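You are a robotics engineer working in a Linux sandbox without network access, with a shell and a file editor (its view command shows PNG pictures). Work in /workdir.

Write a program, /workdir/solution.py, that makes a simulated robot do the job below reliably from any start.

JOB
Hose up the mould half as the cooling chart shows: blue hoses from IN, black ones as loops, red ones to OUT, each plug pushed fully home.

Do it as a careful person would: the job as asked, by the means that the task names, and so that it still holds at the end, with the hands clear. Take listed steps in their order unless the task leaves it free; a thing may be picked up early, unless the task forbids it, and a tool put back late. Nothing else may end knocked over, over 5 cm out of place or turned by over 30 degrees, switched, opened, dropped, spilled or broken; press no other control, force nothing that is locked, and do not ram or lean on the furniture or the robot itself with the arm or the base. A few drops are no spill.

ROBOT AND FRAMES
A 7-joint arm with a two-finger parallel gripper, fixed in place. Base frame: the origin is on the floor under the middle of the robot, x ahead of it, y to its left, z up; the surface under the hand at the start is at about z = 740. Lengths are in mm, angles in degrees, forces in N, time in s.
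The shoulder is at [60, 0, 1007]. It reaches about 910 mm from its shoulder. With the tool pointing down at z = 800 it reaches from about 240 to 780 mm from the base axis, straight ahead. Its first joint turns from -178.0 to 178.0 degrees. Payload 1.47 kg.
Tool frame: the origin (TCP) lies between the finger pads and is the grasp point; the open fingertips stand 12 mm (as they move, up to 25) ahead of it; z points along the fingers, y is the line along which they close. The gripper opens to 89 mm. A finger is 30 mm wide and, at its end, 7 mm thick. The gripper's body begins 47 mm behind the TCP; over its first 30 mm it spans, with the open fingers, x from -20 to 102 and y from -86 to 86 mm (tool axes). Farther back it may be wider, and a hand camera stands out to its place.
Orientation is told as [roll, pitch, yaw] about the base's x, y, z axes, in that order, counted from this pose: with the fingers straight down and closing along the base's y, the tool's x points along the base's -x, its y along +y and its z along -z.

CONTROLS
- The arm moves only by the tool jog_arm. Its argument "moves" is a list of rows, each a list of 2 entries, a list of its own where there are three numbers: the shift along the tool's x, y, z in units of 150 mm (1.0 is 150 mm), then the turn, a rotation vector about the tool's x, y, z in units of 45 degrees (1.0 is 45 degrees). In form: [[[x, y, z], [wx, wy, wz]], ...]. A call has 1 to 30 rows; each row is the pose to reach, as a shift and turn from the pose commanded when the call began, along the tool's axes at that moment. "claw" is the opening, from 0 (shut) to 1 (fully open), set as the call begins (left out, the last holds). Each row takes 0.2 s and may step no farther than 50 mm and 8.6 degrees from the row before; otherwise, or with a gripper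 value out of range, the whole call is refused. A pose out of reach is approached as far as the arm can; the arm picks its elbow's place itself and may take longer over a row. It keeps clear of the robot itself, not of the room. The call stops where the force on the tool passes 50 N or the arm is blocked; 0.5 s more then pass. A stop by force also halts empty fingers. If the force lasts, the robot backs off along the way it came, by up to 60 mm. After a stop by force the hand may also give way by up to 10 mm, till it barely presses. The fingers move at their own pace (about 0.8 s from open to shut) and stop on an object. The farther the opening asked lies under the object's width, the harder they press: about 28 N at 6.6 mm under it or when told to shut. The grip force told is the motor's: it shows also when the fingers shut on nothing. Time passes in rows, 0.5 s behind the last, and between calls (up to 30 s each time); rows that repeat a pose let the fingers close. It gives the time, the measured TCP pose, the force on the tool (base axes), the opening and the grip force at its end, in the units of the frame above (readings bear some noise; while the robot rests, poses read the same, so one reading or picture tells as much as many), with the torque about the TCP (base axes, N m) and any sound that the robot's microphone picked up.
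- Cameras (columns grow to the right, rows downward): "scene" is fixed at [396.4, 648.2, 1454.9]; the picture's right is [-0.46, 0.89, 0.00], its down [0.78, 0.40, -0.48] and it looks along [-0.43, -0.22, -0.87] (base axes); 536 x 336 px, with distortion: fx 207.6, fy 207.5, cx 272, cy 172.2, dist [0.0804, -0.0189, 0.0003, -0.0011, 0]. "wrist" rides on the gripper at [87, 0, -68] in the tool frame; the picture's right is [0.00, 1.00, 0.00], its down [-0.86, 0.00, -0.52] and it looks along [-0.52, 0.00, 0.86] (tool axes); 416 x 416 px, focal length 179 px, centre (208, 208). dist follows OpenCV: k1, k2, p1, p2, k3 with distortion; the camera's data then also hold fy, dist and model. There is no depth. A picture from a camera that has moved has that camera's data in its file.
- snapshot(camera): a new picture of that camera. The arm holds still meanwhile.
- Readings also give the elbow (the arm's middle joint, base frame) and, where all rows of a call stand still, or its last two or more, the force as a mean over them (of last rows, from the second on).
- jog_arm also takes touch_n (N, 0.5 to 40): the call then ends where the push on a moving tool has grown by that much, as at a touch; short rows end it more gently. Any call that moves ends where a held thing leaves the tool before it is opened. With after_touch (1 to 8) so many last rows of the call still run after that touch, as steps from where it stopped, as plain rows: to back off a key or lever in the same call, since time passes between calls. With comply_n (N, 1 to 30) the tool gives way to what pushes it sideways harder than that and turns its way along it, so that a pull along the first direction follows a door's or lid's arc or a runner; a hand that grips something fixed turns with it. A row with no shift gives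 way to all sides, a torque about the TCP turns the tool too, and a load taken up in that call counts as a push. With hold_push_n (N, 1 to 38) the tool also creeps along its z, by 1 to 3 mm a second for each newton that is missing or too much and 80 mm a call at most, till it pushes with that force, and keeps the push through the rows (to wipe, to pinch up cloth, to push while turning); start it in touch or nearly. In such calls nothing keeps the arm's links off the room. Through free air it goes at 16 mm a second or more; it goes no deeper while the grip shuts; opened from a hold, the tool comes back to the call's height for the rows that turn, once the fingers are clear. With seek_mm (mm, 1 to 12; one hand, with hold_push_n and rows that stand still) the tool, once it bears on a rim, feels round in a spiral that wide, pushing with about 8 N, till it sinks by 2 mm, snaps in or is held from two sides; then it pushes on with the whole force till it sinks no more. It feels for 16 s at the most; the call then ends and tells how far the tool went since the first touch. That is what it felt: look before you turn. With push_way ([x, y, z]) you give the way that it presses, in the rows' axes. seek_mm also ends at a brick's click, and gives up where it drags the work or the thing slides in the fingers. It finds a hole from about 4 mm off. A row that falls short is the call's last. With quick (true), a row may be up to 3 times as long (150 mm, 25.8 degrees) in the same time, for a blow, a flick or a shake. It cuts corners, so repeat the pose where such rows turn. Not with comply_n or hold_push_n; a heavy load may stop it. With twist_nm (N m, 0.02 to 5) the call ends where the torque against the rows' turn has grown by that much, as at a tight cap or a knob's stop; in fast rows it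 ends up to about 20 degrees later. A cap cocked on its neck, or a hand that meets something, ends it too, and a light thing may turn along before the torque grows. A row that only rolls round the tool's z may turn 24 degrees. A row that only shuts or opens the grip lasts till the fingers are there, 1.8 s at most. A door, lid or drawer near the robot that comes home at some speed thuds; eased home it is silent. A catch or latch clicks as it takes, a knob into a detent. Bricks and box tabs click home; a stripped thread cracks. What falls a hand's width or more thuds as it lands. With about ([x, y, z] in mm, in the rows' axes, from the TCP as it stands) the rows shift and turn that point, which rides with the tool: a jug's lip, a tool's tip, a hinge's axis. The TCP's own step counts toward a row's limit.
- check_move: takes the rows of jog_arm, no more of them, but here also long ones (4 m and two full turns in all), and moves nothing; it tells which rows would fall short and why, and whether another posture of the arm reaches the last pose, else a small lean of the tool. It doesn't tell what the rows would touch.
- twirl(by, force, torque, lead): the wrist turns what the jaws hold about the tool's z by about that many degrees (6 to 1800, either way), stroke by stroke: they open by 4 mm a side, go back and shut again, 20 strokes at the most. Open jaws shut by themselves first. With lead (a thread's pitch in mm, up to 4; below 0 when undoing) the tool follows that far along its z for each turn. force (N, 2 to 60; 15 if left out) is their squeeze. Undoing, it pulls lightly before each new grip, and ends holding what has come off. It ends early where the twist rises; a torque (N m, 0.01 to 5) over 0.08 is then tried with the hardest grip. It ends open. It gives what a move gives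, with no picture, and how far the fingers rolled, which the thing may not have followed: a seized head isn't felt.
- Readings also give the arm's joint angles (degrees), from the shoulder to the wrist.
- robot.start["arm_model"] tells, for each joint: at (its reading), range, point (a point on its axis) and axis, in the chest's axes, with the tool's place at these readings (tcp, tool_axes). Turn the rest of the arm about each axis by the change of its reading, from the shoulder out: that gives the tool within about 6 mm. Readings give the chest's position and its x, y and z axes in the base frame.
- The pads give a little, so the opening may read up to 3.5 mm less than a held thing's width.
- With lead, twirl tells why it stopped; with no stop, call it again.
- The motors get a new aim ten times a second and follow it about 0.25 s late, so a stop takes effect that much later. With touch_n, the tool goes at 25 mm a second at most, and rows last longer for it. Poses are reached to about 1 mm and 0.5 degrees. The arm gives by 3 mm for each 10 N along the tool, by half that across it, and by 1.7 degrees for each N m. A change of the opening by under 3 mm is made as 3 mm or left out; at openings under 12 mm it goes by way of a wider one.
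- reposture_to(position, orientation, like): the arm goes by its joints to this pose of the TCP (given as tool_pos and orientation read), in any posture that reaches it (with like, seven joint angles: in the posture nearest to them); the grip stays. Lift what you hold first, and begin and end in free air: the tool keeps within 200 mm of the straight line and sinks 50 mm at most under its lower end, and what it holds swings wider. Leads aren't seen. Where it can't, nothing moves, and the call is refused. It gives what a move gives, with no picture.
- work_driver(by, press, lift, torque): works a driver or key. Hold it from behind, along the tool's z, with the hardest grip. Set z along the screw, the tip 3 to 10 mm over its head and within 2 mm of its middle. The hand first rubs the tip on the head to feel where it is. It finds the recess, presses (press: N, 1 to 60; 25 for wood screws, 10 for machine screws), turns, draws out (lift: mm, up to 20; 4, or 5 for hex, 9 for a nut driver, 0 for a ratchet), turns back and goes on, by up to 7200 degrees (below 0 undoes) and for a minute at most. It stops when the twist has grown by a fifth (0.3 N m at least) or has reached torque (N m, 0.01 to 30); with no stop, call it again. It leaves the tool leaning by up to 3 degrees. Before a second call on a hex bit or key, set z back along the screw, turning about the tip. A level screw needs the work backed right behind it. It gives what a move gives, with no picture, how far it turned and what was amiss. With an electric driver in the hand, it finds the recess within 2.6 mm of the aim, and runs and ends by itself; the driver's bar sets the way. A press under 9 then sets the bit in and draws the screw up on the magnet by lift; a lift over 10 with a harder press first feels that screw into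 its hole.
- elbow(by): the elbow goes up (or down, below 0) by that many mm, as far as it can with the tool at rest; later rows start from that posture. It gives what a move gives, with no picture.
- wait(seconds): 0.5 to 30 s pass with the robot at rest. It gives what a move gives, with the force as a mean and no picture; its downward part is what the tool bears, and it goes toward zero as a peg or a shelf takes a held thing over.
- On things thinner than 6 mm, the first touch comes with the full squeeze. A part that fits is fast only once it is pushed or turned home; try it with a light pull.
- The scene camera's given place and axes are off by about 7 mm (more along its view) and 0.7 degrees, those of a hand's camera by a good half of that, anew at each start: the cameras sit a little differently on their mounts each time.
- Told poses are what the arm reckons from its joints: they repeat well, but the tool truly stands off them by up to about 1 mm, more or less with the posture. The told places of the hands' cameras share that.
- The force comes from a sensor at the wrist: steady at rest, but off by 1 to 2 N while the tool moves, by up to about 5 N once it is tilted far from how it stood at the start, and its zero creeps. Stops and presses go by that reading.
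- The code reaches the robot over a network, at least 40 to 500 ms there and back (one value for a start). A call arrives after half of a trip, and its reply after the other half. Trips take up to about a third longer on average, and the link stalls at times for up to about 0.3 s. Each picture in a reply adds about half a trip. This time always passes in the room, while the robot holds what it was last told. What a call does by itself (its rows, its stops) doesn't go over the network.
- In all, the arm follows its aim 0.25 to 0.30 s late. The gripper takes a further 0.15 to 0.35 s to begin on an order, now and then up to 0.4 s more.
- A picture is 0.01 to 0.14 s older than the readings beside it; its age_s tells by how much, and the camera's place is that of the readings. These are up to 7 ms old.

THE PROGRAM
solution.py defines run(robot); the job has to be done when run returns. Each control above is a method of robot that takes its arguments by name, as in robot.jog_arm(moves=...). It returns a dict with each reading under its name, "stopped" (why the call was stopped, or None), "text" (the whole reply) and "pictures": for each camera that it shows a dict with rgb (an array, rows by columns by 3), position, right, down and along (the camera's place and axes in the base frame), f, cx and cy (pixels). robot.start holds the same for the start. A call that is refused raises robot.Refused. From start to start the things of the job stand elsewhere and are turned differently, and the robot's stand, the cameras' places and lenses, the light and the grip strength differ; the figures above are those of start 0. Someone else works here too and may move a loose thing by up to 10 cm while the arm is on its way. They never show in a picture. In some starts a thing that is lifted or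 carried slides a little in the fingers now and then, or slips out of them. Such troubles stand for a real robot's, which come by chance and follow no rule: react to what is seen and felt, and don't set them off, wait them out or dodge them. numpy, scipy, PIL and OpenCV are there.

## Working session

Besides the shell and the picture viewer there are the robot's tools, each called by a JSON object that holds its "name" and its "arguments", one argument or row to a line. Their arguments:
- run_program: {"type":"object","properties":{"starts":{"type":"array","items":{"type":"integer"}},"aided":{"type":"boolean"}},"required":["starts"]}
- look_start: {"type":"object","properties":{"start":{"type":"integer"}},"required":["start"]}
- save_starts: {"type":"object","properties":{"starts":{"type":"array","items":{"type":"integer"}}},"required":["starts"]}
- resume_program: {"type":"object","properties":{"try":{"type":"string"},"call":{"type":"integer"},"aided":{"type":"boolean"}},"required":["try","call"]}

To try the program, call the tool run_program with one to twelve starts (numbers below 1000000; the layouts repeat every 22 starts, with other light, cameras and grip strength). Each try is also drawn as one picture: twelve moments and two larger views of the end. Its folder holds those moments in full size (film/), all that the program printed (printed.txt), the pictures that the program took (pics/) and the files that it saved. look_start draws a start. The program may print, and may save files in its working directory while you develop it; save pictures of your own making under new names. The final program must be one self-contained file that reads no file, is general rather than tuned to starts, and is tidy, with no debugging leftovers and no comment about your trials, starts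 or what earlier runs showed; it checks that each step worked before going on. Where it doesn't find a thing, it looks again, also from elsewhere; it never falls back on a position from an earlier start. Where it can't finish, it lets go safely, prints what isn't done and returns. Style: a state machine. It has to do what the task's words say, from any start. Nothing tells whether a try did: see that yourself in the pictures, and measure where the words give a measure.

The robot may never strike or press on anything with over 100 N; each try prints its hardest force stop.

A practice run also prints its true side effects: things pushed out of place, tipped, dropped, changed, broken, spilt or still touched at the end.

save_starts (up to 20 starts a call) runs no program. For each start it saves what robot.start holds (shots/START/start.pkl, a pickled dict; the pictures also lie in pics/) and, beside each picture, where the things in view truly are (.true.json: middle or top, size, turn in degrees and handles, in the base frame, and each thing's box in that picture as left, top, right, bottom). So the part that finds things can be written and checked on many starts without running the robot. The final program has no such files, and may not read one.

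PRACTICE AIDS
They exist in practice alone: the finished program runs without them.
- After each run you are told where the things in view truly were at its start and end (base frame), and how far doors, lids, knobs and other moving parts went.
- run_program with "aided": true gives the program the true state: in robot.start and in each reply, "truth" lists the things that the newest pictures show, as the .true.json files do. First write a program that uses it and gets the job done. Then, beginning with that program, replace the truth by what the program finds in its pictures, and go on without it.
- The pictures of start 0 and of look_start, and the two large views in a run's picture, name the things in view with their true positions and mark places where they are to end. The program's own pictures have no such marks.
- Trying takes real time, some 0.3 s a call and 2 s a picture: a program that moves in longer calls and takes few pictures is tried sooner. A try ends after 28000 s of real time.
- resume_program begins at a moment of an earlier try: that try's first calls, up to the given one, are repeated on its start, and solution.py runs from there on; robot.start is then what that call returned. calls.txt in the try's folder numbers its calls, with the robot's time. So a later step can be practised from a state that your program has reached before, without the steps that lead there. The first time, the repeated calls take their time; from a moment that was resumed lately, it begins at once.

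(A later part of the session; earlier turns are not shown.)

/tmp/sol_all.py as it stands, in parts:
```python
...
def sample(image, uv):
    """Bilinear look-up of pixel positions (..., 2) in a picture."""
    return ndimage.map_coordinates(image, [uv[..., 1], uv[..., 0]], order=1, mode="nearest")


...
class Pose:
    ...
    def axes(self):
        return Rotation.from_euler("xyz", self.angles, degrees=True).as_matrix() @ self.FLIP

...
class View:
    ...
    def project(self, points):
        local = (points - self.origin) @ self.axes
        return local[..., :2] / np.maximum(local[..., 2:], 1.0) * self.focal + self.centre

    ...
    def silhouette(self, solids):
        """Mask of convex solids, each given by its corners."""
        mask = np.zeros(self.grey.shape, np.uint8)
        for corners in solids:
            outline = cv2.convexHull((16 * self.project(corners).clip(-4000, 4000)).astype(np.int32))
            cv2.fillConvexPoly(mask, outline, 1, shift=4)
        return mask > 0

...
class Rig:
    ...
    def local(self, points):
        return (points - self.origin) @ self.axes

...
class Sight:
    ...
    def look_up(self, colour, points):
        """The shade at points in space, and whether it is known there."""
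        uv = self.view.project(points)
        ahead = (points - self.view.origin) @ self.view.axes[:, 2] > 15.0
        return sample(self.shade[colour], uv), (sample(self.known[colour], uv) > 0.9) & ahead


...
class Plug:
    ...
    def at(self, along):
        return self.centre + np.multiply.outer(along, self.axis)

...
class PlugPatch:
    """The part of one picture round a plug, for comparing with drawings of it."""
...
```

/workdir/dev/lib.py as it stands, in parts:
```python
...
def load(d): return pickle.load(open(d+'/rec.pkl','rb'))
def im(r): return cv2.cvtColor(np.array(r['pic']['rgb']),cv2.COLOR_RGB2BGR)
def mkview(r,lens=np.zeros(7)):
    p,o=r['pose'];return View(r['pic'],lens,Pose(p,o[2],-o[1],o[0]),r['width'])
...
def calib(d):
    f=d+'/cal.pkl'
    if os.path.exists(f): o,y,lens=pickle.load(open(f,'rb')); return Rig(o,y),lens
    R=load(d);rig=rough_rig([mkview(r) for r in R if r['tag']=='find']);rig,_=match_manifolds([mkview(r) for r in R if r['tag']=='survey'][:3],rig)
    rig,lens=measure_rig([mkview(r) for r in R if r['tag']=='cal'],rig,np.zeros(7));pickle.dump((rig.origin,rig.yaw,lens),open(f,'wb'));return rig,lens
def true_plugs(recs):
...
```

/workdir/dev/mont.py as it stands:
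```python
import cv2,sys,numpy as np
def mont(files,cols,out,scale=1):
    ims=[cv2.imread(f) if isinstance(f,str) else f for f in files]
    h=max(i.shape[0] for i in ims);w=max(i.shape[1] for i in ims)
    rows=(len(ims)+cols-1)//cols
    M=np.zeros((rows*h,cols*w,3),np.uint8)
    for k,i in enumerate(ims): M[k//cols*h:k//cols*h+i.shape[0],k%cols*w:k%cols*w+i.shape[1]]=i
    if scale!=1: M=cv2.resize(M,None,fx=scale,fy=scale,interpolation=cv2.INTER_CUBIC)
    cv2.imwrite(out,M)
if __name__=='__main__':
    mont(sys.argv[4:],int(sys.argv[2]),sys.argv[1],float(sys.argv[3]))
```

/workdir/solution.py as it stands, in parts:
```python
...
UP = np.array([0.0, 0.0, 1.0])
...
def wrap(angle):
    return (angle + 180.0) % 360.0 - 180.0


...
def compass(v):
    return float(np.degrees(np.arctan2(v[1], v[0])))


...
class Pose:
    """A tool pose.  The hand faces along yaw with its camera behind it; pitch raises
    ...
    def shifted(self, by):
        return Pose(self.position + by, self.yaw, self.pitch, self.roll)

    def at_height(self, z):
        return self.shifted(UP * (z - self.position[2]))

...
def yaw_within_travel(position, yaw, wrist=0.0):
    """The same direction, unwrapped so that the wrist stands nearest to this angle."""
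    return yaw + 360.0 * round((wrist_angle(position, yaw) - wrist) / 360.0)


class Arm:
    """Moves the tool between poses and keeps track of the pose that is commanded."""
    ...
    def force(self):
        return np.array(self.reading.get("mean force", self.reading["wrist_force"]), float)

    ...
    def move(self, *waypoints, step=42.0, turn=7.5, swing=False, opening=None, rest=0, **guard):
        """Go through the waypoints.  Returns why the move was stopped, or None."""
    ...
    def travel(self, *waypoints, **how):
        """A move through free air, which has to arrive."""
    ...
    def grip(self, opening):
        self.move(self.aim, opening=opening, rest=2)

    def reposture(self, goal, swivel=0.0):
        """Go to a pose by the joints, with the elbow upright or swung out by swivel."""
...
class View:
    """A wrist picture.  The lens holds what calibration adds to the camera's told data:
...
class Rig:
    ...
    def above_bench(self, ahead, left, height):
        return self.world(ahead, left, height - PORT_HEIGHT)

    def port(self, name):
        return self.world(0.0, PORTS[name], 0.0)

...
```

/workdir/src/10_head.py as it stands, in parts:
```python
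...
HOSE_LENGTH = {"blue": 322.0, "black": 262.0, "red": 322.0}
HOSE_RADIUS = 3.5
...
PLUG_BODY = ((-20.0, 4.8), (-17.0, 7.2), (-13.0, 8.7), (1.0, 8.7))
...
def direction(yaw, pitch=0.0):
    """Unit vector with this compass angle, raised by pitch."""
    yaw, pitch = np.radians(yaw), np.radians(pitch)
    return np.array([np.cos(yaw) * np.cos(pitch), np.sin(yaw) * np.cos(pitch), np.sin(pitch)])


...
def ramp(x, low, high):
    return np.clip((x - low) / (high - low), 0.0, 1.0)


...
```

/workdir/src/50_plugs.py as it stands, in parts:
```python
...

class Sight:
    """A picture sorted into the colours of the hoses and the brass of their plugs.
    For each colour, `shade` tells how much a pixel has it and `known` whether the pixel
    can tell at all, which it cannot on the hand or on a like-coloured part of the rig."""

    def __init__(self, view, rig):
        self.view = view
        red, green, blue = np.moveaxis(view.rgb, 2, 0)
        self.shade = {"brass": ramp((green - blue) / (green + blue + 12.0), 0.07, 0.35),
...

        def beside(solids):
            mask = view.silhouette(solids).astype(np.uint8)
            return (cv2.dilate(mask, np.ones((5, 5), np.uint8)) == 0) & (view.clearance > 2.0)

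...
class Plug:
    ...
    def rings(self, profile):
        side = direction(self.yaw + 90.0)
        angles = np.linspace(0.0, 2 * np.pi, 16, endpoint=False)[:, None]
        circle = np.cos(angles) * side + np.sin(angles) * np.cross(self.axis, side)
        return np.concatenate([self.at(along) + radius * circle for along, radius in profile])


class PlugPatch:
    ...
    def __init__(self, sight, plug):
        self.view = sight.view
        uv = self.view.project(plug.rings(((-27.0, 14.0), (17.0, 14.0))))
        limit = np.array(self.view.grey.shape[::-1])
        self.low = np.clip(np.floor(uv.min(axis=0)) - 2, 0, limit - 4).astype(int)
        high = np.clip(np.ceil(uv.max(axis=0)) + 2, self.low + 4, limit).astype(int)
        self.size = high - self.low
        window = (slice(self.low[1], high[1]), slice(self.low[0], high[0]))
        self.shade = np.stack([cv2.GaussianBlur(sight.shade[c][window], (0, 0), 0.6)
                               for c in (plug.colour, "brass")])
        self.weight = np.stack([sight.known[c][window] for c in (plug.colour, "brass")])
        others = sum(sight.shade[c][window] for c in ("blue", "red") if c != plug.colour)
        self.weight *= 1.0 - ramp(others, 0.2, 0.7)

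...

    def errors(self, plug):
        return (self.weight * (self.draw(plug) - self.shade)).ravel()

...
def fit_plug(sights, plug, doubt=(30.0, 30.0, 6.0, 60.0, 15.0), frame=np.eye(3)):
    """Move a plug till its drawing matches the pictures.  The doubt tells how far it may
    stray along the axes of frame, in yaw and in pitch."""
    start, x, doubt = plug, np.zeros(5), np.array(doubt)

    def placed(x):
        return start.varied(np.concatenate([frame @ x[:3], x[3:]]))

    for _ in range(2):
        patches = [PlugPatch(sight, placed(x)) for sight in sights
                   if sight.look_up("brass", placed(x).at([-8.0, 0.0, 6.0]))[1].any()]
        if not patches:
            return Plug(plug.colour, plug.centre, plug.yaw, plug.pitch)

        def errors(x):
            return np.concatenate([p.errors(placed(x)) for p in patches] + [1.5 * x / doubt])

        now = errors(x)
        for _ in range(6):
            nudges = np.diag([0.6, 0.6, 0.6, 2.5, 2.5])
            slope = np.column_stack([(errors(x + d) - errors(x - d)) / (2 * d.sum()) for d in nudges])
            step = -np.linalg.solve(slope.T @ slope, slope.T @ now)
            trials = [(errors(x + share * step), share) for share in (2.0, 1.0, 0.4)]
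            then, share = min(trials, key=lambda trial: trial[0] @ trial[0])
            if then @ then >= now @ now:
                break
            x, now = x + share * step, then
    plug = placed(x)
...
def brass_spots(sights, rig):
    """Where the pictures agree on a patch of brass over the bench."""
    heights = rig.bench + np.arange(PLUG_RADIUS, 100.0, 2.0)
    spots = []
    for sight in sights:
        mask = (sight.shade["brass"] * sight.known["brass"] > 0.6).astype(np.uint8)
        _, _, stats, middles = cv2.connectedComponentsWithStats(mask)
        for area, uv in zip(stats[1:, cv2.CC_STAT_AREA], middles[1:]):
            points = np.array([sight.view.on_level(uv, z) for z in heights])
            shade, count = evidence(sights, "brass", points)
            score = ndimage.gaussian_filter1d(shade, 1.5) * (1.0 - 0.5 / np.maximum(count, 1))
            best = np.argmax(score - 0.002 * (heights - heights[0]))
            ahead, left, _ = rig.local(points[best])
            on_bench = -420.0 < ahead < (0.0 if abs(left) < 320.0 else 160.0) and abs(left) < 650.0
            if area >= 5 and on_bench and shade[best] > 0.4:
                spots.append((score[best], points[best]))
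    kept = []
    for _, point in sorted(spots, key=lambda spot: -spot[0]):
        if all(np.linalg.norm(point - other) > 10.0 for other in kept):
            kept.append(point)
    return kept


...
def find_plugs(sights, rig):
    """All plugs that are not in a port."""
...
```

View /workdir/dev/a.png

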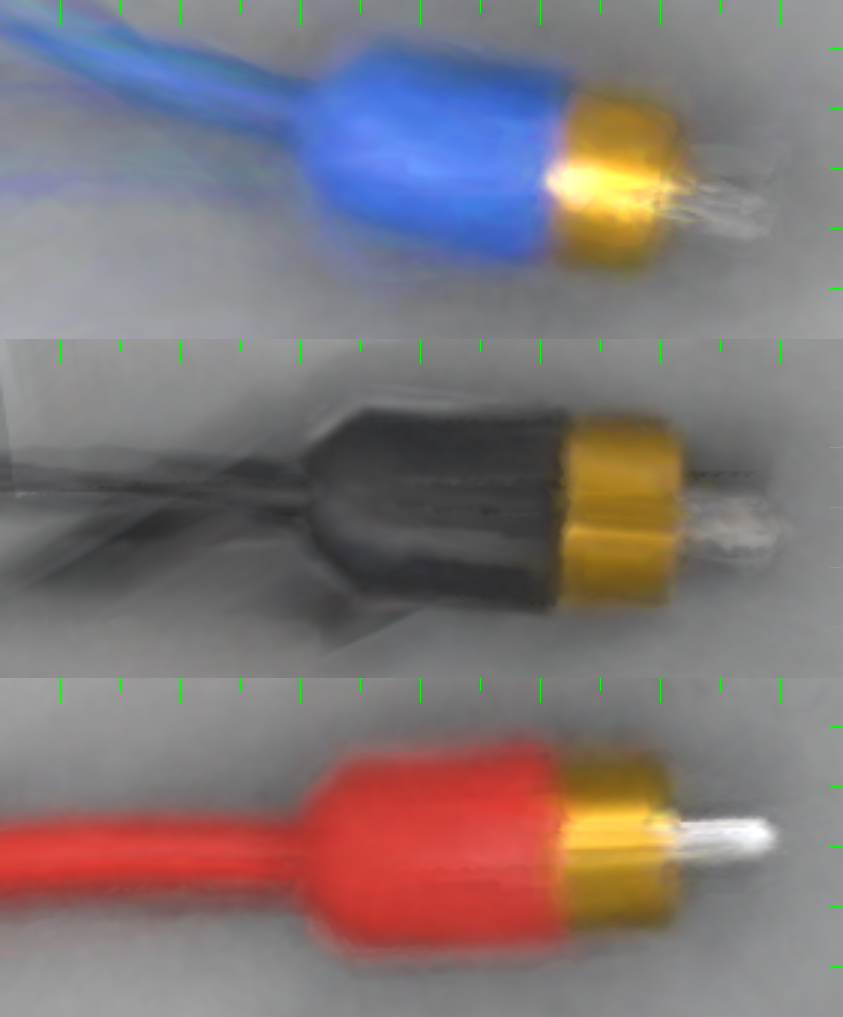

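```bash
cd /workdir && python3 - <<'E'
import re
h=open('src/10_head.py').read()
h=re.sub(r'PLUG_BODY = .*\nPLUG_COLLAR = .*\n','''PLUG_BODY = ((-20.0, 4.5), (-17.5, 6.8), (-14.5, 8.4), (1.3, 8.4))
PLUG_COLLAR = ((1.3, 7.6), (11.0, 7.6))
PAINT = {"bench": (95, 95, 95), "blue": (45, 80, 160), "red": (150, 36, 32), "black": (42, 42, 42),
         "brass": (135, 104, 34)}
''',h)
open('src/10_head.py','w').write(h)
s=open('src/50_plugs.py').read()
a=s.index('class Sight:');b=s.index('        def beside(solids)')
s=s[:a]+'''def shades(rgb, ground):
    """How much each pixel has the colour of each hose, and of brass.  Black is told by
    how much darker than the ground a pixel is."""
    red, green, blue = np.moveaxis(rgb, 2, 0)
    shade = {"brass": ramp((green - blue) / (green + blue + 12.0), 0.05, 0.33),
             "red": ramp((red - green) / (red + green + 12.0), 0.13, 0.44),
             "blue": ramp((blue - red) / (blue + red + 12.0), 0.10, 0.46)}
    shade["red"] *= 1.0 - ramp(shade["brass"], 0.3, 0.9)
    coloured = ramp(sum(shade.values()), 0.0, 0.5)
    shade["black"] = ramp(1.0 - rgb.mean(axis=2) / ground, 0.24, 0.54) * (1.0 - coloured)
    return shade


class Sight:
    """A picture sorted into the colours of the hoses and the brass of their plugs.
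    For each colour, `shade` tells how much a pixel has it and `known` whether the pixel
    can tell at all, which it cannot on the hand or on a like-coloured part of the rig."""

    def __init__(self, view, rig):
        self.view = view
        size = int(np.clip(45.0 * view.focal / (view.origin[2] - rig.bench), 15, 75)) | 1
        ground = cv2.morphologyEx(cv2.GaussianBlur(view.grey, (0, 0), 1.0), cv2.MORPH_CLOSE,
                                  cv2.getStructuringElement(cv2.MORPH_ELLIPSE, (size, size)))
        self.shade = shades(cv2.GaussianBlur(view.rgb, (0, 0), 0.5), ground)

'''+s[b:]
a=s.index('        self.shade = np.stack([cv2.GaussianBlur');b=s.index('    def errors(self, plug)')
s=s[:a]+'''        self.shade = np.stack([sight.shade[c][window] for c in (plug.colour, "brass")])
        self.weight = np.stack([sight.known[c][window] for c in (plug.colour, "brass")])
        others = sum(sight.shade[c][window] for c in ("blue", "red") if c != plug.colour)
        self.weight *= 1.0 - ramp(others, 0.2, 0.7)

    def draw(self, plug):
        """The shades of its own colour and of brass that a plug gives.  The camera blurs
        colour more than brightness."""
        stub = ((-25.0, HOSE_RADIUS), (-20.0, HOSE_RADIUS))
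        layers = [(stub, plug.colour), (PLUG_BODY, plug.colour), (PLUG_COLLAR, "brass")]
        if (self.view.origin - plug.centre) @ plug.axis < PLUG_COLLAR[0][0]:
            layers.reverse()
        canvas = np.full((*(self.size[::-1] * self.FINE), 3), PAINT["bench"], np.uint8)
        for profile, colour in layers:
            uv = (self.view.project(plug.rings(profile)) - self.low + 0.5) * self.FINE - 0.5
            outline = cv2.convexHull((16 * uv.clip(-8000, 8000)).astype(np.int32))
            cv2.fillConvexPoly(canvas, outline, PAINT[colour], shift=4)
        rgb = cv2.resize(canvas, tuple(map(int, self.size)), interpolation=cv2.INTER_AREA).astype(np.float32)
        tint = rgb - (rgb @ np.float32([0.3, 0.59, 0.11]))[..., None]
        rgb = cv2.GaussianBlur(rgb - tint, (0, 0), 0.7) + cv2.GaussianBlur(tint, (0, 0), CB)
        shade = shades(rgb, 1.1 * PAINT["bench"][0])
        return np.stack([shade[plug.colour], shade["brass"]])

'''+s[b:]
s+='\nCB=1.2\n'
s=s.replace('''        mask = (sight.shade["brass"] * sight.known["brass"] > 0.6).astype(np.uint8)''','''        mask = (sight.shade["brass"] * sight.known["brass"] > 0.4).astype(np.uint8)''').replace('if area >= 5 and on_bench and shade[best] > 0.4','if area >= 4 and on_bench and shade[best] > 0.25')
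open('src/50_plugs.py','w').write(s)
E
cat > dev/t_plugs.py <<'E'
import sys,time; sys.path.insert(0,'/workdir/dev')
import lib
from lib import *
import os
lib.CB=float(os.environ.get('CB',1.2))
E=[]
for d in sys.argv[1:]:
    R=load(d);rig,lens=calib(d);S=[r for r in R if r['tag']=='survey']
    t=time.time();sg=[Sight(mkview(r,lens),rig) for r in S];t1=time.time();P=find_plugs(sg,rig);t2=time.time();T=true_plugs(R);out=[]
    cg=[Sight(mkview(r,lens),rig) for r in R if r['tag']=='cal']
    for n,c,y,tl in T:
        p=min(P,key=lambda p:np.linalg.norm(p.centre-c));e=p.centre-c
        if np.linalg.norm(e)>10 or p.colour!=n: out.append(('MISS',n,rig.local(c).round()));continue
        q=fit_plug(cg,p);dy=q.yaw-p.yaw if q.quality>.5 else np.nan
        E.append([e@p.axis,e@direction(p.yaw+90),e[2],dy,p.pitch,p.quality,list(HOSE_LENGTH).index(n)])
        if np.linalg.norm(e)>3 or abs(dy)>6 or abs(p.pitch)>9: out.append((n,rig.local(c).round().tolist(),np.round(E[-1],1).tolist()))
    print(d[-7:],len(P),len(T),round(t1-t,2),round(t2-t1,2),round(min(p.quality for p in P),2),out[:3])
E=np.array(E)
for k in (0,1,2): m=E[:,6]==k;print(np.nanmean(E[m],0).round(2),np.nanstd(E[m],0).round(2))
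E
python3 dev/t_plugs.py runs/010_start{0..10}
```

```text
_start0 11 10 0.44 2.28 0.52 [('blue', [-15.0, 385.0, -40.0], [-2.1, -0.2, 0.3, 4.1, -9.0, 0.6, 0.0]), ('MISS', 'blue', array([-53., 467., -40.])), ('blue', [-55.0, 107.0, -40.0], [-3.4, -0.9, 1.0, -3.5, -17.8, 0.6, 0.0])]
_start1 12 12 0.47 2.11 0.58 [('blue', [-17.0, 102.0, -40.0], [-1.3, -0.6, 0.5, -3.5, -9.5, 0.8, 0.0]), ('black', [-196.0, -40.0, -40.0], [-1.4, 0.0, 0.2, 10.5, -5.4, 0.7, 1.0]), ('red', [-178.0, -119.0, -40.0], [-1.6, 1.1, -0.2, 3.0, -12.6, 0.8, 2.0])]
_start2 10 10 0.36 2.46 0.51 [('MISS', 'blue', array([-30., 363., -40.])), ('MISS', 'blue', array([-101.,  422.,  -40.])), ('blue', [-115.0, 64.0, -40.0], [-1.6, -1.3, 1.4, -3.5, -10.2, 0.6, 0.0])]
_start3 12 10 0.38 2.6 0.52 [('blue', [-163.0, 437.0, -40.0], [-1.8, -1.6, 0.1, nan, -11.4, 0.5, 0.0]), ('blue', [-103.0, 82.0, -40.0], [-2.0, 0.3, 0.9, -3.8, -11.0, 0.6, 0.0]), ('blue', [-132.0, 429.0, -40.0], [-1.9, -1.1, -0.8, nan, -17.1, 0.6, 0.0])]
_start4 10 10 0.39 2.33 0.51 [('MISS', 'blue', array([ 37., 472., -39.])), ('blue', [-73.0, 130.0, -39.0], [-2.1, -0.9, 1.0, -4.8, -17.6, 0.5, 0.0]), ('MISS', 'blue', array([-19., 356., -39.]))]
_start5 11 10 0.4 2.88 0.5 [('MISS', 'blue', array([-81., 452., -39.])), ('blue', [-26.0, 97.0, -39.0], [-1.8, -1.5, 1.1, -3.9, -9.5, 0.6, 0.0]), ('blue', [-156.0, 357.0, -39.0], [-2.4, 1.9, 1.3, 4.3, -7.5, 0.5, 0.0])]
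_start6 12 11 0.34 2.69 0.59 [('blue', [-111.0, 459.0, -40.0], [-2.9, 0.7, 2.6, nan, -9.3, 0.6, 0.0]), ('black', [-197.0, 327.0, -40.0], [-1.1, -0.1, 0.7, 8.5, -4.3, 0.7, 1.0]), ('black', [-249.0, -49.0, -40.0], [-1.0, -0.9, 0.4, 19.2, -5.7, 0.7, 1.0])]
_start7 9 12 0.37 1.98 0.51 [('MISS', 'blue', array([ 27., 441., -40.])), ('MISS', 'blue', array([-52.,  90., -40.])), ('MISS', 'blue', array([-12., 358., -40.]))]
_start8 11 10 0.34 2.45 0.57 [('blue', [-67.0, 398.0, -41.0], [0.0, -0.4, 0.6, 4.1, -10.1, 0.6, 0.0]), ('MISS', 'blue', array([-102.,  465.,  -41.])), ('blue', [-129.0, 106.0, -41.0], [-3.7, 0.3, 1.2, -2.4, -11.7, 0.6, 0.0])]
_start9 10 11 0.37 2.38 0.5 [('blue', [-89.0, 117.0, -39.0], [-2.3, -0.1, 0.4, -5.7, -19.9, 0.5, 0.0]), ('MISS', 'blue', array([-166.,  452.,  -39.])), ('blue', [-152.0, 92.0, -39.0], [-1.8, -0.4, 0.9, -4.2, -13.3, 0.6, 0.0])]
start10 9 12 0.34 1.86 0.51 [('MISS', 'blue', array([-34., 117., -40.])), ('black', [-244.0, -26.0, -40.0], [0.1, -0.0, 1.0, 15.1, -1.7, 0.7, 1.0]), ('red', [5.0, -506.0, -40.0], [-1.5, 1.2, -1.0, nan, -11.3, 0.7, 2.0])]
[-1.96 -0.26  0.83 -1.94 -9.7   0.6   0.  ] [0.67 0.93 0.58 2.7  4.13 0.07 0.  ]
[-1.13  0.03  0.09  2.96 -4.66  0.66  1.  ] [0.75 0.66 0.86 8.3  5.27 0.07 0.  ]
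[-1.120e+00  1.100e-01  1.000e-02  2.370e+00 -1.082e+01  6.900e-01
  2.000e+00] [1.   0.88 0.83 3.57 5.28 0.06 0.  ]
```

```bash
cd /workdir && cat > dev/t1.py <<'E'
import sys; sys.path.insert(0,'/workdir/dev')
from lib import *
d='runs/010_start2'
R=load(d);rig,lens=calib(d);S=[r for r in R if r['tag']=='survey']
sg=[Sight(mkview(r,lens),rig) for r in S];P=find_plugs(sg,rig)
rows=[]
def z(a): return cv2.resize(a,(120,120),interpolation=cv2.INTER_NEAREST)
for col in HOSE_LENGTH:
    p=[p for p in P if p.colour==col][0];L=[];M=[];N=[]
    for s in sg:
        if not s.look_up('brass',p.at([-8.,0,6]))[1].any(): continue
        pp=PlugPatch(s,p);D=pp.draw(p)
        L.append(z(s.view.rgb[pp.low[1]:pp.low[1]+pp.size[1],pp.low[0]:pp.low[0]+pp.size[0],::-1].clip(0,255).astype(np.uint8)))
        M.append(z((np.dstack([pp.shade[0],pp.shade[1],0*D[0]])*255).astype(np.uint8)));N.append(z((np.dstack([D[0],D[1],0*D[0]])*255).astype(np.uint8)))
    rows.append(np.vstack([np.hstack(x[:3]) for x in (L,M,N)]));print(p.pitch,p.quality,len(L))
cv2.imwrite('dev/a.png',np.hstack(rows))
E
python3 dev/t1.py
```

```text
-10.230007771025956 0.5832993388175964 5
-11.57111326904479 0.7684147953987122 4
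-15.850377521049506 0.7310361266136169 4
```

View /workdir/dev/a.png

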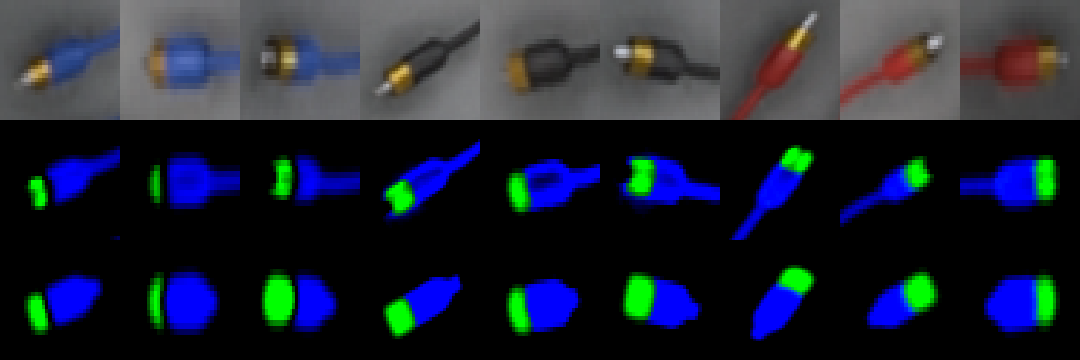

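```bash
cd /workdir && python3 - <<'E'
h=open('src/10_head.py').read()
h=h.replace('''PAINT = {''','''PLUG_FACE = ((11.0, 7.0),)
PLUG_PIN = ((11.0, 2.3), (19.5, 2.0))
PAINT = {''').replace('''"brass": (135, 104, 34)}''','''"brass": (135, 104, 34), "shadow": (52, 48, 42), "steel": (140, 140, 140)}''')
open('src/10_head.py','w').write(h)
s=open('src/50_plugs.py').read()
s=s.replace('''        layers = [(stub, plug.colour), (PLUG_BODY, plug.colour), (PLUG_COLLAR, "brass")]
        if (self.view.origin - plug.centre) @ plug.axis < PLUG_COLLAR[0][0]:
            layers.reverse()
''','''        layers = [(stub, plug.colour), (PLUG_BODY, plug.colour), (PLUG_COLLAR, "brass"),
                  (PLUG_FACE, "shadow"), (PLUG_PIN, "steel")]
        if (self.view.origin - plug.centre) @ plug.axis < PLUG_COLLAR[0][0]:
            layers.reverse()
''')
s=s.replace('''        self.weight *= 1.0 - ramp(others, 0.2, 0.7)
''','''        self.weight *= (1.0 - ramp(others, 0.2, 0.7)) * self.view.silhouette([around])[window]
''').replace('''        uv = self.view.project(plug.rings(((-27.0, 14.0), (17.0, 14.0))))
''','''        around = plug.rings(((-23.0, 5.0), (-17.0, 13.0), (14.0, 13.0)))
        uv = self.view.project(around)
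''').replace('stub = ((-25.0, HOSE','stub = ((-30.0, HOSE').replace("for _ in range(2):\n        patches","for _ in range(3):\n        patches").replace("for _ in range(6):\n            nudges","for _ in range(3):\n            nudges")
open('src/50_plugs.py','w').write(s)
E
python3 dev/t_plugs.py runs/010_start{0..10}
```

```text
_start0 12 10 0.42 2.73 0.54 [('blue', [-15.0, 385.0, -40.0], [-1.5, -0.3, -0.3, 2.8, -10.4, 0.6, 0.0]), ('blue', [-55.0, 107.0, -40.0], [-1.7, -0.7, 0.1, -0.2, -9.5, 0.6, 0.0]), ('black', [-210.0, -57.0, -40.0], [-0.6, -0.6, -1.2, 12.2, -2.9, 0.8, 1.0])]
_start1 12 12 0.48 2.65 0.62 [('black', [-196.0, -40.0, -40.0], [-0.5, -0.0, -0.4, 8.4, -3.5, 0.8, 1.0])]
_start2 11 10 0.39 2.65 0.53 [('MISS', 'blue', array([-30., 363., -40.])), ('blue', [-101.0, 422.0, -40.0], [-0.2, 0.1, -1.2, 3.7, -11.3, 0.5, 0.0]), ('black', [-228.0, -11.0, -40.0], [-0.6, 0.5, -0.3, 10.2, 0.8, 0.8, 1.0])]
_start3 12 10 0.4 2.78 0.56 [('blue', [-163.0, 437.0, -40.0], [-1.7, -1.6, 0.1, nan, -12.7, 0.6, 0.0]), ('blue', [-132.0, 429.0, -40.0], [-1.1, -1.7, -1.6, nan, -20.3, 0.6, 0.0]), ('black', [-224.0, -13.0, -40.0], [0.1, -0.0, -0.1, 8.2, -0.2, 0.7, 1.0])]
_start4 10 10 0.38 2.29 0.6 [('MISS', 'blue', array([ 37., 472., -39.])), ('MISS', 'blue', array([-19., 356., -39.])), ('black', [-238.0, -76.0, -39.0], [-0.7, 0.7, -0.7, 11.4, 1.9, 0.7, 1.0])]
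_start5 12 10 0.37 3.03 0.5 [('blue', [-81.0, 452.0, -39.0], [-3.0, 0.8, 0.7, nan, -7.0, 0.5, 0.0]), ('black', [-194.0, 420.0, -39.0], [-2.4, 1.7, 1.2, nan, -1.6, 0.6, 1.0]), ('black', [-237.0, 7.0, -39.0], [-0.0, 0.8, -0.3, 7.7, -1.6, 0.8, 1.0])]
_start6 12 11 0.38 3.11 0.64 [('blue', [-111.0, 459.0, -40.0], [-2.5, 0.2, 2.0, nan, -12.5, 0.6, 0.0]), ('black', [-197.0, 327.0, -40.0], [-0.6, -0.1, 0.8, 7.2, -2.0, 0.7, 1.0]), ('black', [-249.0, -49.0, -40.0], [0.1, -1.0, -1.2, 10.4, -3.2, 0.7, 1.0])]
_start7 10 12 0.37 2.49 0.54 [('MISS', 'blue', array([ 27., 441., -40.])), ('MISS', 'blue', array([-12., 358., -40.])), ('black', [-213.0, 424.0, -40.0], [-1.8, -0.6, 0.9, nan, -11.9, 0.7, 1.0])]
_start8 12 10 0.39 2.68 0.53 [('blue', [-67.0, 398.0, -41.0], [0.4, -0.8, 0.6, 3.5, -11.0, 0.6, 0.0]), ('red', [-54.0, -483.0, -41.0], [0.6, 0.8, 0.3, nan, -10.4, 0.7, 2.0])]
_start9 10 11 0.37 2.6 0.55 [('MISS', 'blue', array([-166.,  452.,  -39.])), ('blue', [-152.0, 92.0, -39.0], [-0.6, -0.0, -0.4, -3.3, -9.9, 0.7, 0.0]), ('black', [-220.0, 45.0, -39.0], [-0.0, -0.1, -1.0, -12.1, -2.5, 0.8, 1.0])]
start10 10 12 0.37 2.44 0.55 [('black', [-244.0, -26.0, -40.0], [1.1, -0.2, 0.1, 8.0, 1.4, 0.8, 1.0]), ('red', [5.0, -506.0, -40.0], [-2.0, 1.0, -0.6, nan, -12.1, 0.7, 2.0]), ('red', [-70.0, -290.0, -40.0], [-2.2, 0.5, 0.1, -0.2, -10.0, 0.8, 2.0])]
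[-0.83 -0.14  0.27  0.89 -4.41  0.64  0.  ] [0.9  0.88 0.71 2.4  5.88 0.08 0.  ]
[-0.47  0.03 -0.25  2.08 -2.67  0.7   1.  ] [0.71 0.65 0.76 5.66 3.85 0.07 0.  ]
[-0.11  0.03 -0.39 -1.42 -5.17  0.72  2.  ] [0.99 0.84 0.7  2.28 7.52 0.06 0.  ]
```

```bash
cd /workdir
cat > dev/t1.py <<'E'
import sys; sys.path.insert(0,'/workdir/dev')
from lib import *
L=[]
for d,idx in (('runs/010_start2',(0,3,4)),('runs/010_start7',(0,3,4))):
    R=load(d);rig,lens=calib(d);S=[r for r in R if r['tag'] in('chart','cal')]
    L.append(np.hstack([im(S[i])[:300] for i in idx]))
cv2.imwrite('dev/a.png',np.vstack(L))
E
python3 dev/t1.py
```

```text
(no output)
```

View /workdir/dev/a.png

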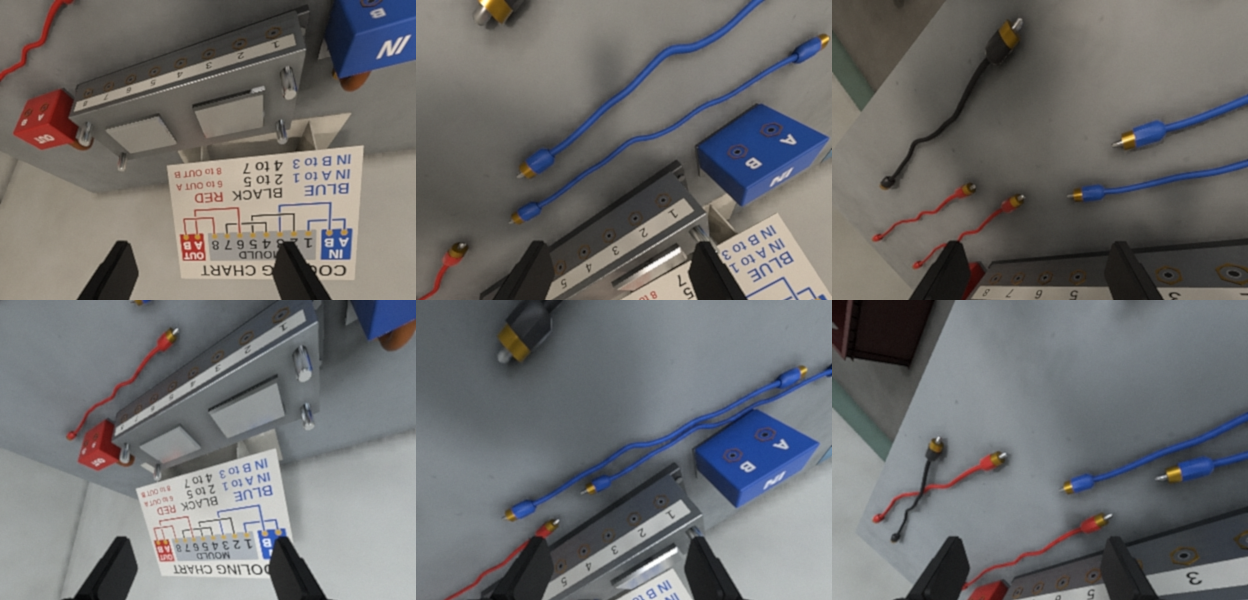

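```bash
cd /workdir && cat > dev/t1.py <<'E'
import sys; sys.path.insert(0,'/workdir/dev')
from lib import *
L=[]
for d,tag,i,z in (('runs/010_start2','chart',0,44),('runs/010_start7','chart',0,44),('runs/010_start7','survey',1,44)):
    R=load(d);rig,lens=calib(d);v=mkview([r for r in R if r['tag']==tag][i],lens)
    a,l=np.mgrid[170:-20:-.7,330:-330:-.7];P=rig.origin+np.stack([a,l,0*a+z],-1)@rig.axes.T
    I=np.dstack([sample(v.rgb[...,2-c],v.project(P)) for c in range(3)]).clip(0,255).astype(np.uint8).copy()
    for t in range(0,170,50): cv2.line(I,(0,int((170-t)/.7)),(943,int((170-t)/.7)),(0,160,0),1)
    for t in range(-300,301,50): cv2.line(I,(int((330-t)/.7),0),(int((330-t)/.7),271),(0,160,0),1)
    L.append(I);print(rig.local(v.origin).round(1))
cv2.imwrite('dev/a.png',np.vstack(L))
E
python3 dev/t1.py
```

```text
[-156.8  107.   280.2]
[-151.   139.1  282. ]
[-249.9   76.8  264.1]
```

View /workdir/dev/a.png

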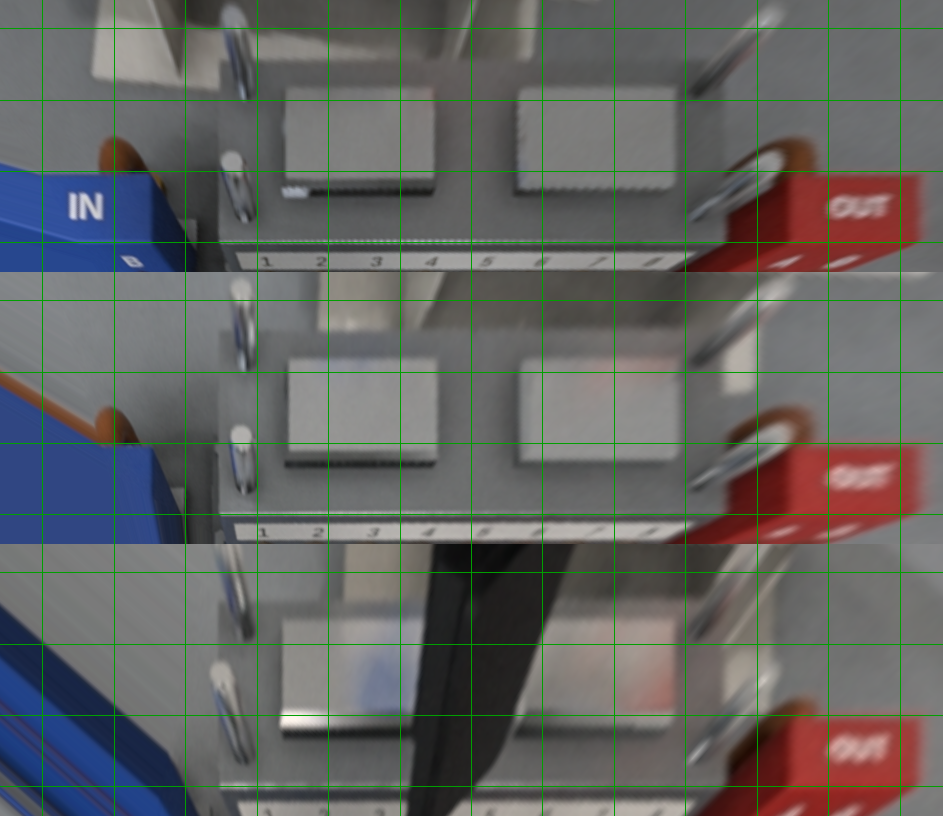

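```bash
cd /workdir && ls runs runs/006_start0/film; python3 -c "
import cv2,glob,numpy as np
fs=sorted(glob.glob('runs/006_start0/film/*'))
for f in fs: print(f,cv2.imread(f).shape)
"; cat runs/006_start0/calls.txt | cut -c1-150 | head -30; cat dev/kin.py
```

```text
runs:
002_start1
004_start0
005_start0
006_start0
007_start0
008_start0
009_start0
009_start20
010_start0
010_start1
010_start10
010_start2
010_start3
010_start4
010_start5
010_start6
010_start7
010_start8
010_start9

runs/006_start0/film:
00_0s.png
01_0s.png
02_5s.png
03_5s.png
04_15s.png
05_15s.png
06_20s.png
07_20s.png
08_32s.png
09_32s.png
10_37s.png
11_37s.png
runs/006_start0/film/00_0s.png (400, 640, 3)
runs/006_start0/film/01_0s.png (400, 640, 3)
runs/006_start0/film/02_5s.png (400, 640, 3)
runs/006_start0/film/03_5s.png (400, 640, 3)
runs/006_start0/film/04_15s.png (400, 640, 3)
runs/006_start0/film/05_15s.png (400, 640, 3)
runs/006_start0/film/06_20s.png (400, 640, 3)
runs/006_start0/film/07_20s.png (400, 640, 3)
runs/006_start0/film/08_32s.png (400, 640, 3)
runs/006_start0/film/09_32s.png (400, 640, 3)
runs/006_start0/film/10_37s.png (400, 640, 3)
runs/006_start0/film/11_37s.png (400, 640, 3)
1 2.6 s jog_arm
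2 3.8 s jog_arm
3 5.5 s jog_arm
4 5.5 s snapshot
5 7.8 s jog_arm
6 7.9 s snapshot
7 9.8 s jog_arm
8 9.9 s snapshot
9 14.6 s jog_arm
10 14.7 s snapshot
11 16.9 s jog_arm
12 17.0 s snapshot
13 19.6 s jog_arm
14 19.6 s snapshot
15 32.3 s jog_arm
16 32.4 s snapshot
17 33.9 s jog_arm
18 35.2 s jog_arm
19 35.3 s snapshot
20 37.2 s jog_arm
21 37.3 s snapshot
import pickle,numpy as np,sys
sys.path.insert(0,'/workdir/dev')
from base import *
from scipy.optimize import least_squares
class Kin:
    def __init__(s,start):
        m=start['arm_model'];s.q0=np.array(m['at']);s.P=np.array(m['point'])+start['chest position'];s.A=np.array(m['axis']);s.A/=np.linalg.norm(s.A,axis=1)[:,None]
        s.t=np.array(m['tcp'])+start['chest position'];s.R=np.array(m['tool_axes']).T;s.rng=np.array(m['range'])
    def fk(s,q):
        Rs=Rot.from_rotvec(s.A*np.radians(np.array(q)-s.q0)[:,None]).as_matrix()
        R=np.eye(3);t=np.zeros(3);pts=[];ax=[]
        for i in range(7):
            pts.append(R@s.P[i]+t);ax.append(R@s.A[i])
            t=t+R@(s.P[i]-Rs[i]@s.P[i]);R=R@Rs[i]
        return R@s.t+t,R@s.R,np.array(pts),np.array(ax)
    def ik(s,p,R,q,fix):
        q=np.array(q,float);fr=[i for i in range(7) if i!=fix]
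        for it in range(60):
            t,Rc,pts,ax=s.fk(q)
            e=np.r_[p-t,300*Rot.from_matrix(R@Rc.T).as_rotvec()]
            if np.linalg.norm(e)<.05: return q
            J=np.r_[np.cross(ax,t-pts).T,300*ax.T][:,fr]
            d=np.degrees(np.linalg.solve(J.T@J+25*np.eye(6),J.T@e));d*=min(1,10/np.abs(d).max());q[fr]+=d
        return None
if __name__=='__main__':
    st=pickle.load(open('shots/0/start.pkl','rb'));K=Kin(st)
    print(K.fk([41.6, 19.0, 1.2, 120.6, -5.0, 20.5, -171.9])[0],K.fk([-22.2, 2.2, 63.9, 130.0, -20.7, 9.5, -159.1])[0])
    x,c,n,l=pickle.load(open('dev/ba0.pkl','rb'))
    for s in [290,248,147,63,-63,-147,-248,-290]:
        p=c+s*l-18*n+[0,0,16];R=tool_rot(45);az=np.degrees(np.arctan2(p[1],p[0]-60))
        print('port',s,'az',round(az-45))
        for sg in(-1,1):
            q=[az,40,0,90,0,50,az-45-180];out=[]
            for j3 in range(0,121,10):
                q[2]=sg*j3;q=K.ik(p,R,q,2)
                if q is None:break
                if j3%30==0: print('   ',np.round(q).astype(int),'elbow',K.fk(q)[2][3].round())
```

View /workdir/runs/006_start0/film.png

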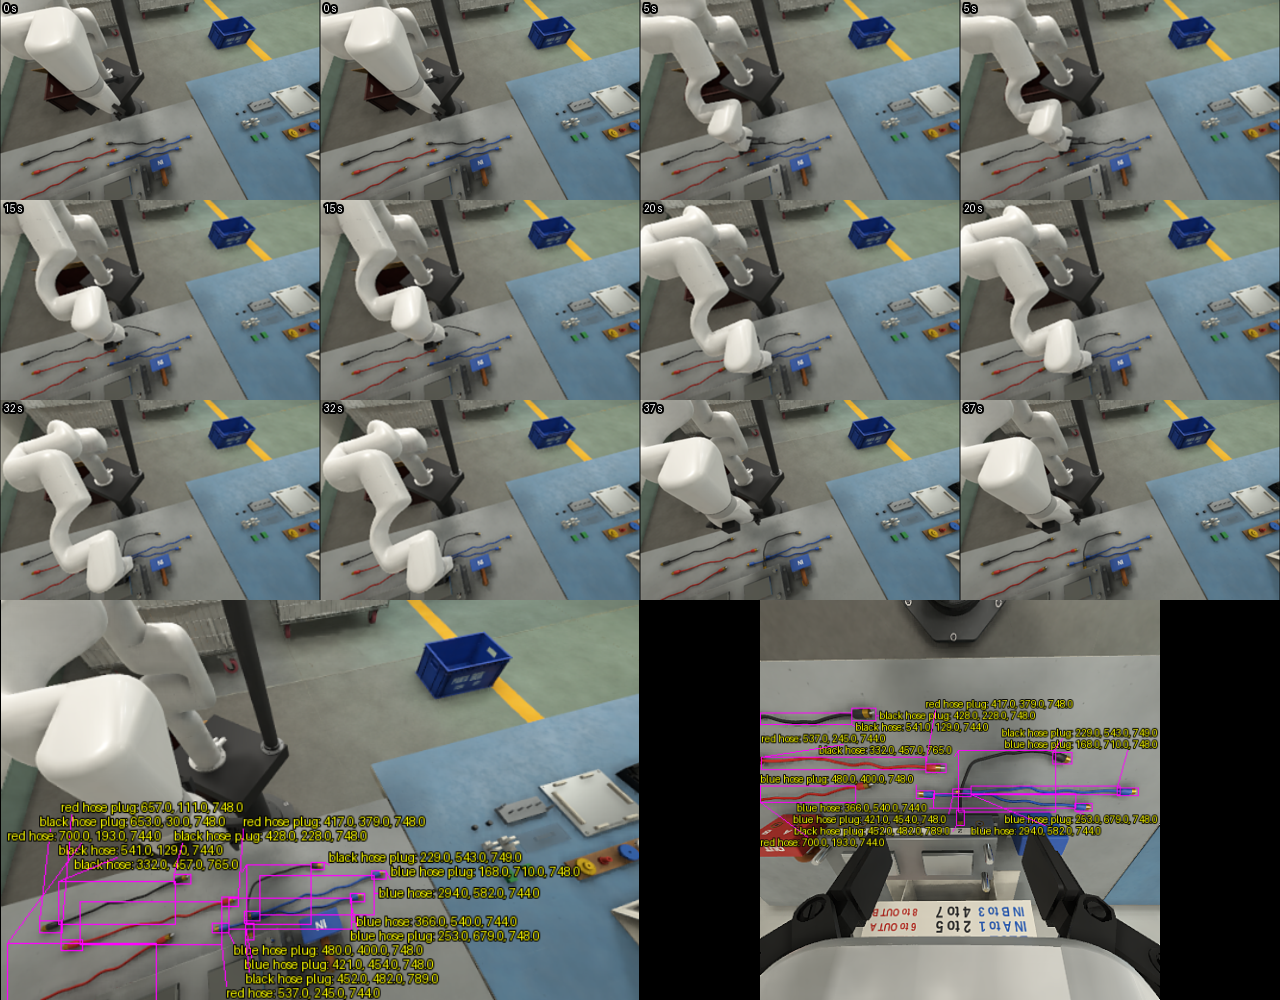

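```bash
cd /workdir
cat > dev/xlib.py <<'E'

import pickle
class X:
    def __init__(s,robot,cal):
        s.robot=robot;s.arm=Arm(robot);s.rig=Rig(cal[0],cal[1]);s.lens=np.array(cal[2]);s.rec=[]
    def snap(s,tag):
        arm=s.arm;r=s.robot.snapshot(camera='wrist');s.truth=r.get('truth')
        s.rec.append(dict(tag=tag,pic=dict(r['pictures']['wrist']),truth=r.get('truth'),pose=(arm.reading['tool_pos'],arm.reading['orientation']),q=arm.reading['joint angles'],width=arm.width))
        return Sight(View(r['pictures']['wrist'],s.lens,arm.pose,arm.width),s.rig)
    def save(s): pickle.dump(s.rec,open('rec.pkl','wb'))
    def pose(s,p,yaw,pitch=0,roll=0): return Pose(p,yaw_within_travel(p,yaw),pitch,roll)
    def at(s,a,l,h,rel=180,pitch=0,roll=0): return s.pose(s.rig.above_bench(a,l,h),s.rig.yaw+rel,pitch,roll)
    def survey(s,L=((-150,-300),(-230,-150),(-130,0),(-230,150),(-150,300))):
        S=[]
        for a,l in L:
            s.arm.travel(s.at(a,l,240),opening=89);S.append(s.snap('survey'))
        s.S=S;s.P=find_plugs(S,s.rig);return s.P
    def show(s,p): return (p.colour,s.rig.local(p.centre).round(1).tolist(),round(wrap(p.yaw-s.rig.yaw)),round(p.pitch),round(p.quality,2))
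    def nearest(s,a,l): return min(s.P,key=lambda p:np.linalg.norm(s.rig.local(p.centre)[:2]-(a,l)))
    def grasp(s,p):
        arm=s.arm;S=[]
        g=s.pose(p.at(-9.),p.yaw+180)
        arm.travel(arm.aim.at_height(s.rig.bench+170),g.at_height(s.rig.bench+170))
        for dx,dy,h in ((-45,35,125),(10,-35,110),(0,0,75)):
            arm.travel(g.at_height(s.rig.bench+h).shifted(dx*p.axis+dy*direction(p.yaw+90)),opening=60);S.append(s.snap('close'))
        q=fit_plug(S,p);print('close',s.show(p),s.show(q))
        g=s.pose(q.at(-9.),q.yaw+180).at_height(max(s.rig.bench+26.5,q.centre[2]+17))
        arm.travel(g.shifted(UP*25),opening=32,rest=2)
        st=arm.move(g,step=10,touch_n=8,rest=1)
        arm.grip(0);print('grasp',st,arm.width,arm.force.round(1))
        P=arm.pose
        s.held=Plug(q.colour,[(q.centre-P.position)@P.axes[:,0],0,(q.centre-P.position)@P.axes[:,2]],0,0)
        s.inhand('gripped')
    def inhand(s,tag):
        S=s.snap(tag);P=s.arm.pose;ax=P.axes@s.held.axis
        g=Plug(s.held.colour,P.position+P.axes@s.held.centre,compass(ax),np.degrees(np.arcsin(ax[2])))
        q=fit_plug([S],g,doubt=(3,2,2,5,10),frame=P.axes)
        T=[np.array(t['centre']) for t in s.truth or [] if 'plug' in t['name']]
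        t=min(T,key=lambda c:np.linalg.norm(c-q.centre)) if T else q.centre*0
        print(tag,'tool',((q.centre-P.position)@P.axes).round(1),'axis',(q.axis@P.axes).round(2),round(q.quality,2),'truth',((t-P.position)@P.axes).round(1),'F',(s.arm.force@s.rig.axes).round(1),'w',s.arm.width)
        return q
    def before(s,name,gap,dl=0,dz=0):
        g=s.pose(s.rig.port(name),s.rig.yaw+180)
        return g.shifted(-g.axes@s.held.at(20.)+s.rig.axes@[-gap,dl,dz])
E
cat > dev/mk.sh <<'E'
#!/bin/bash
# mk.sh main.py start : experiment program with stored calibration
cd /workdir; cat src/*.py dev/xlib.py > solution.py
python3 - >> solution.py <<P
import pickle,glob
print('CAL={')
for f in glob.glob('runs/01[01]_start*/cal.pkl'):
    o,y,l=pickle.load(open(f,'rb'));print(f.split('start')[1].split('/')[0],':',(o.tolist(),y,l.tolist()),',')
print('}');print('START=$2')
P
cat $1 >> solution.py
E
chmod +x dev/mk.sh
cat > dev/e1.py <<'E'
def run(robot):
    x=X(robot,CAL[START]);arm=x.arm;rig=x.rig
    try:
        arm.reposture(x.at(-150,-300,240))
        for p in x.survey(): print(x.show(p))
        x.grasp(x.nearest(-50,70))
        arm.travel(arm.aim.shifted(UP*70));x.inhand('lifted')
        g=x.before('1',45);arm.travel(g.shifted(UP*25));x.inhand('turned')
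        print(arm.move(x.before('1',10),touch_n=6,step=10,rest=2));x.inhand('before');f0=arm.force
        for dl,dz in ((5,0),(3.5,0),(2.5,0),(-3.5,0),(-2.5,0),(0,5),(0,3.5),(0,2.5),(0,-3.5),(0,-2.5),(0,0)):
            arm.move(x.before('1',4,dl,dz),step=5,rest=2);out=[]
            for d in np.arange(-1,12,2.):
                arm.move(x.before('1',-d,dl,dz),rest=2)
                tip=rig.local(arm.pose.position+arm.pose.axes@x.held.at(20.))-[0,147,0];F=(arm.force-f0)@rig.axes
                out.append(f'{tip.round(1)}{F.round(0)}{arm.heard}')
                if -F[0]>9 or arm.heard: break
            print(dl,dz,*out)
            arm.move(x.before('1',4,dl,dz),step=5,rest=1)
        x.inhand('after')
    finally: x.save()
E
dev/mk.sh dev/e1.py 2
```

```text
(no output)
```

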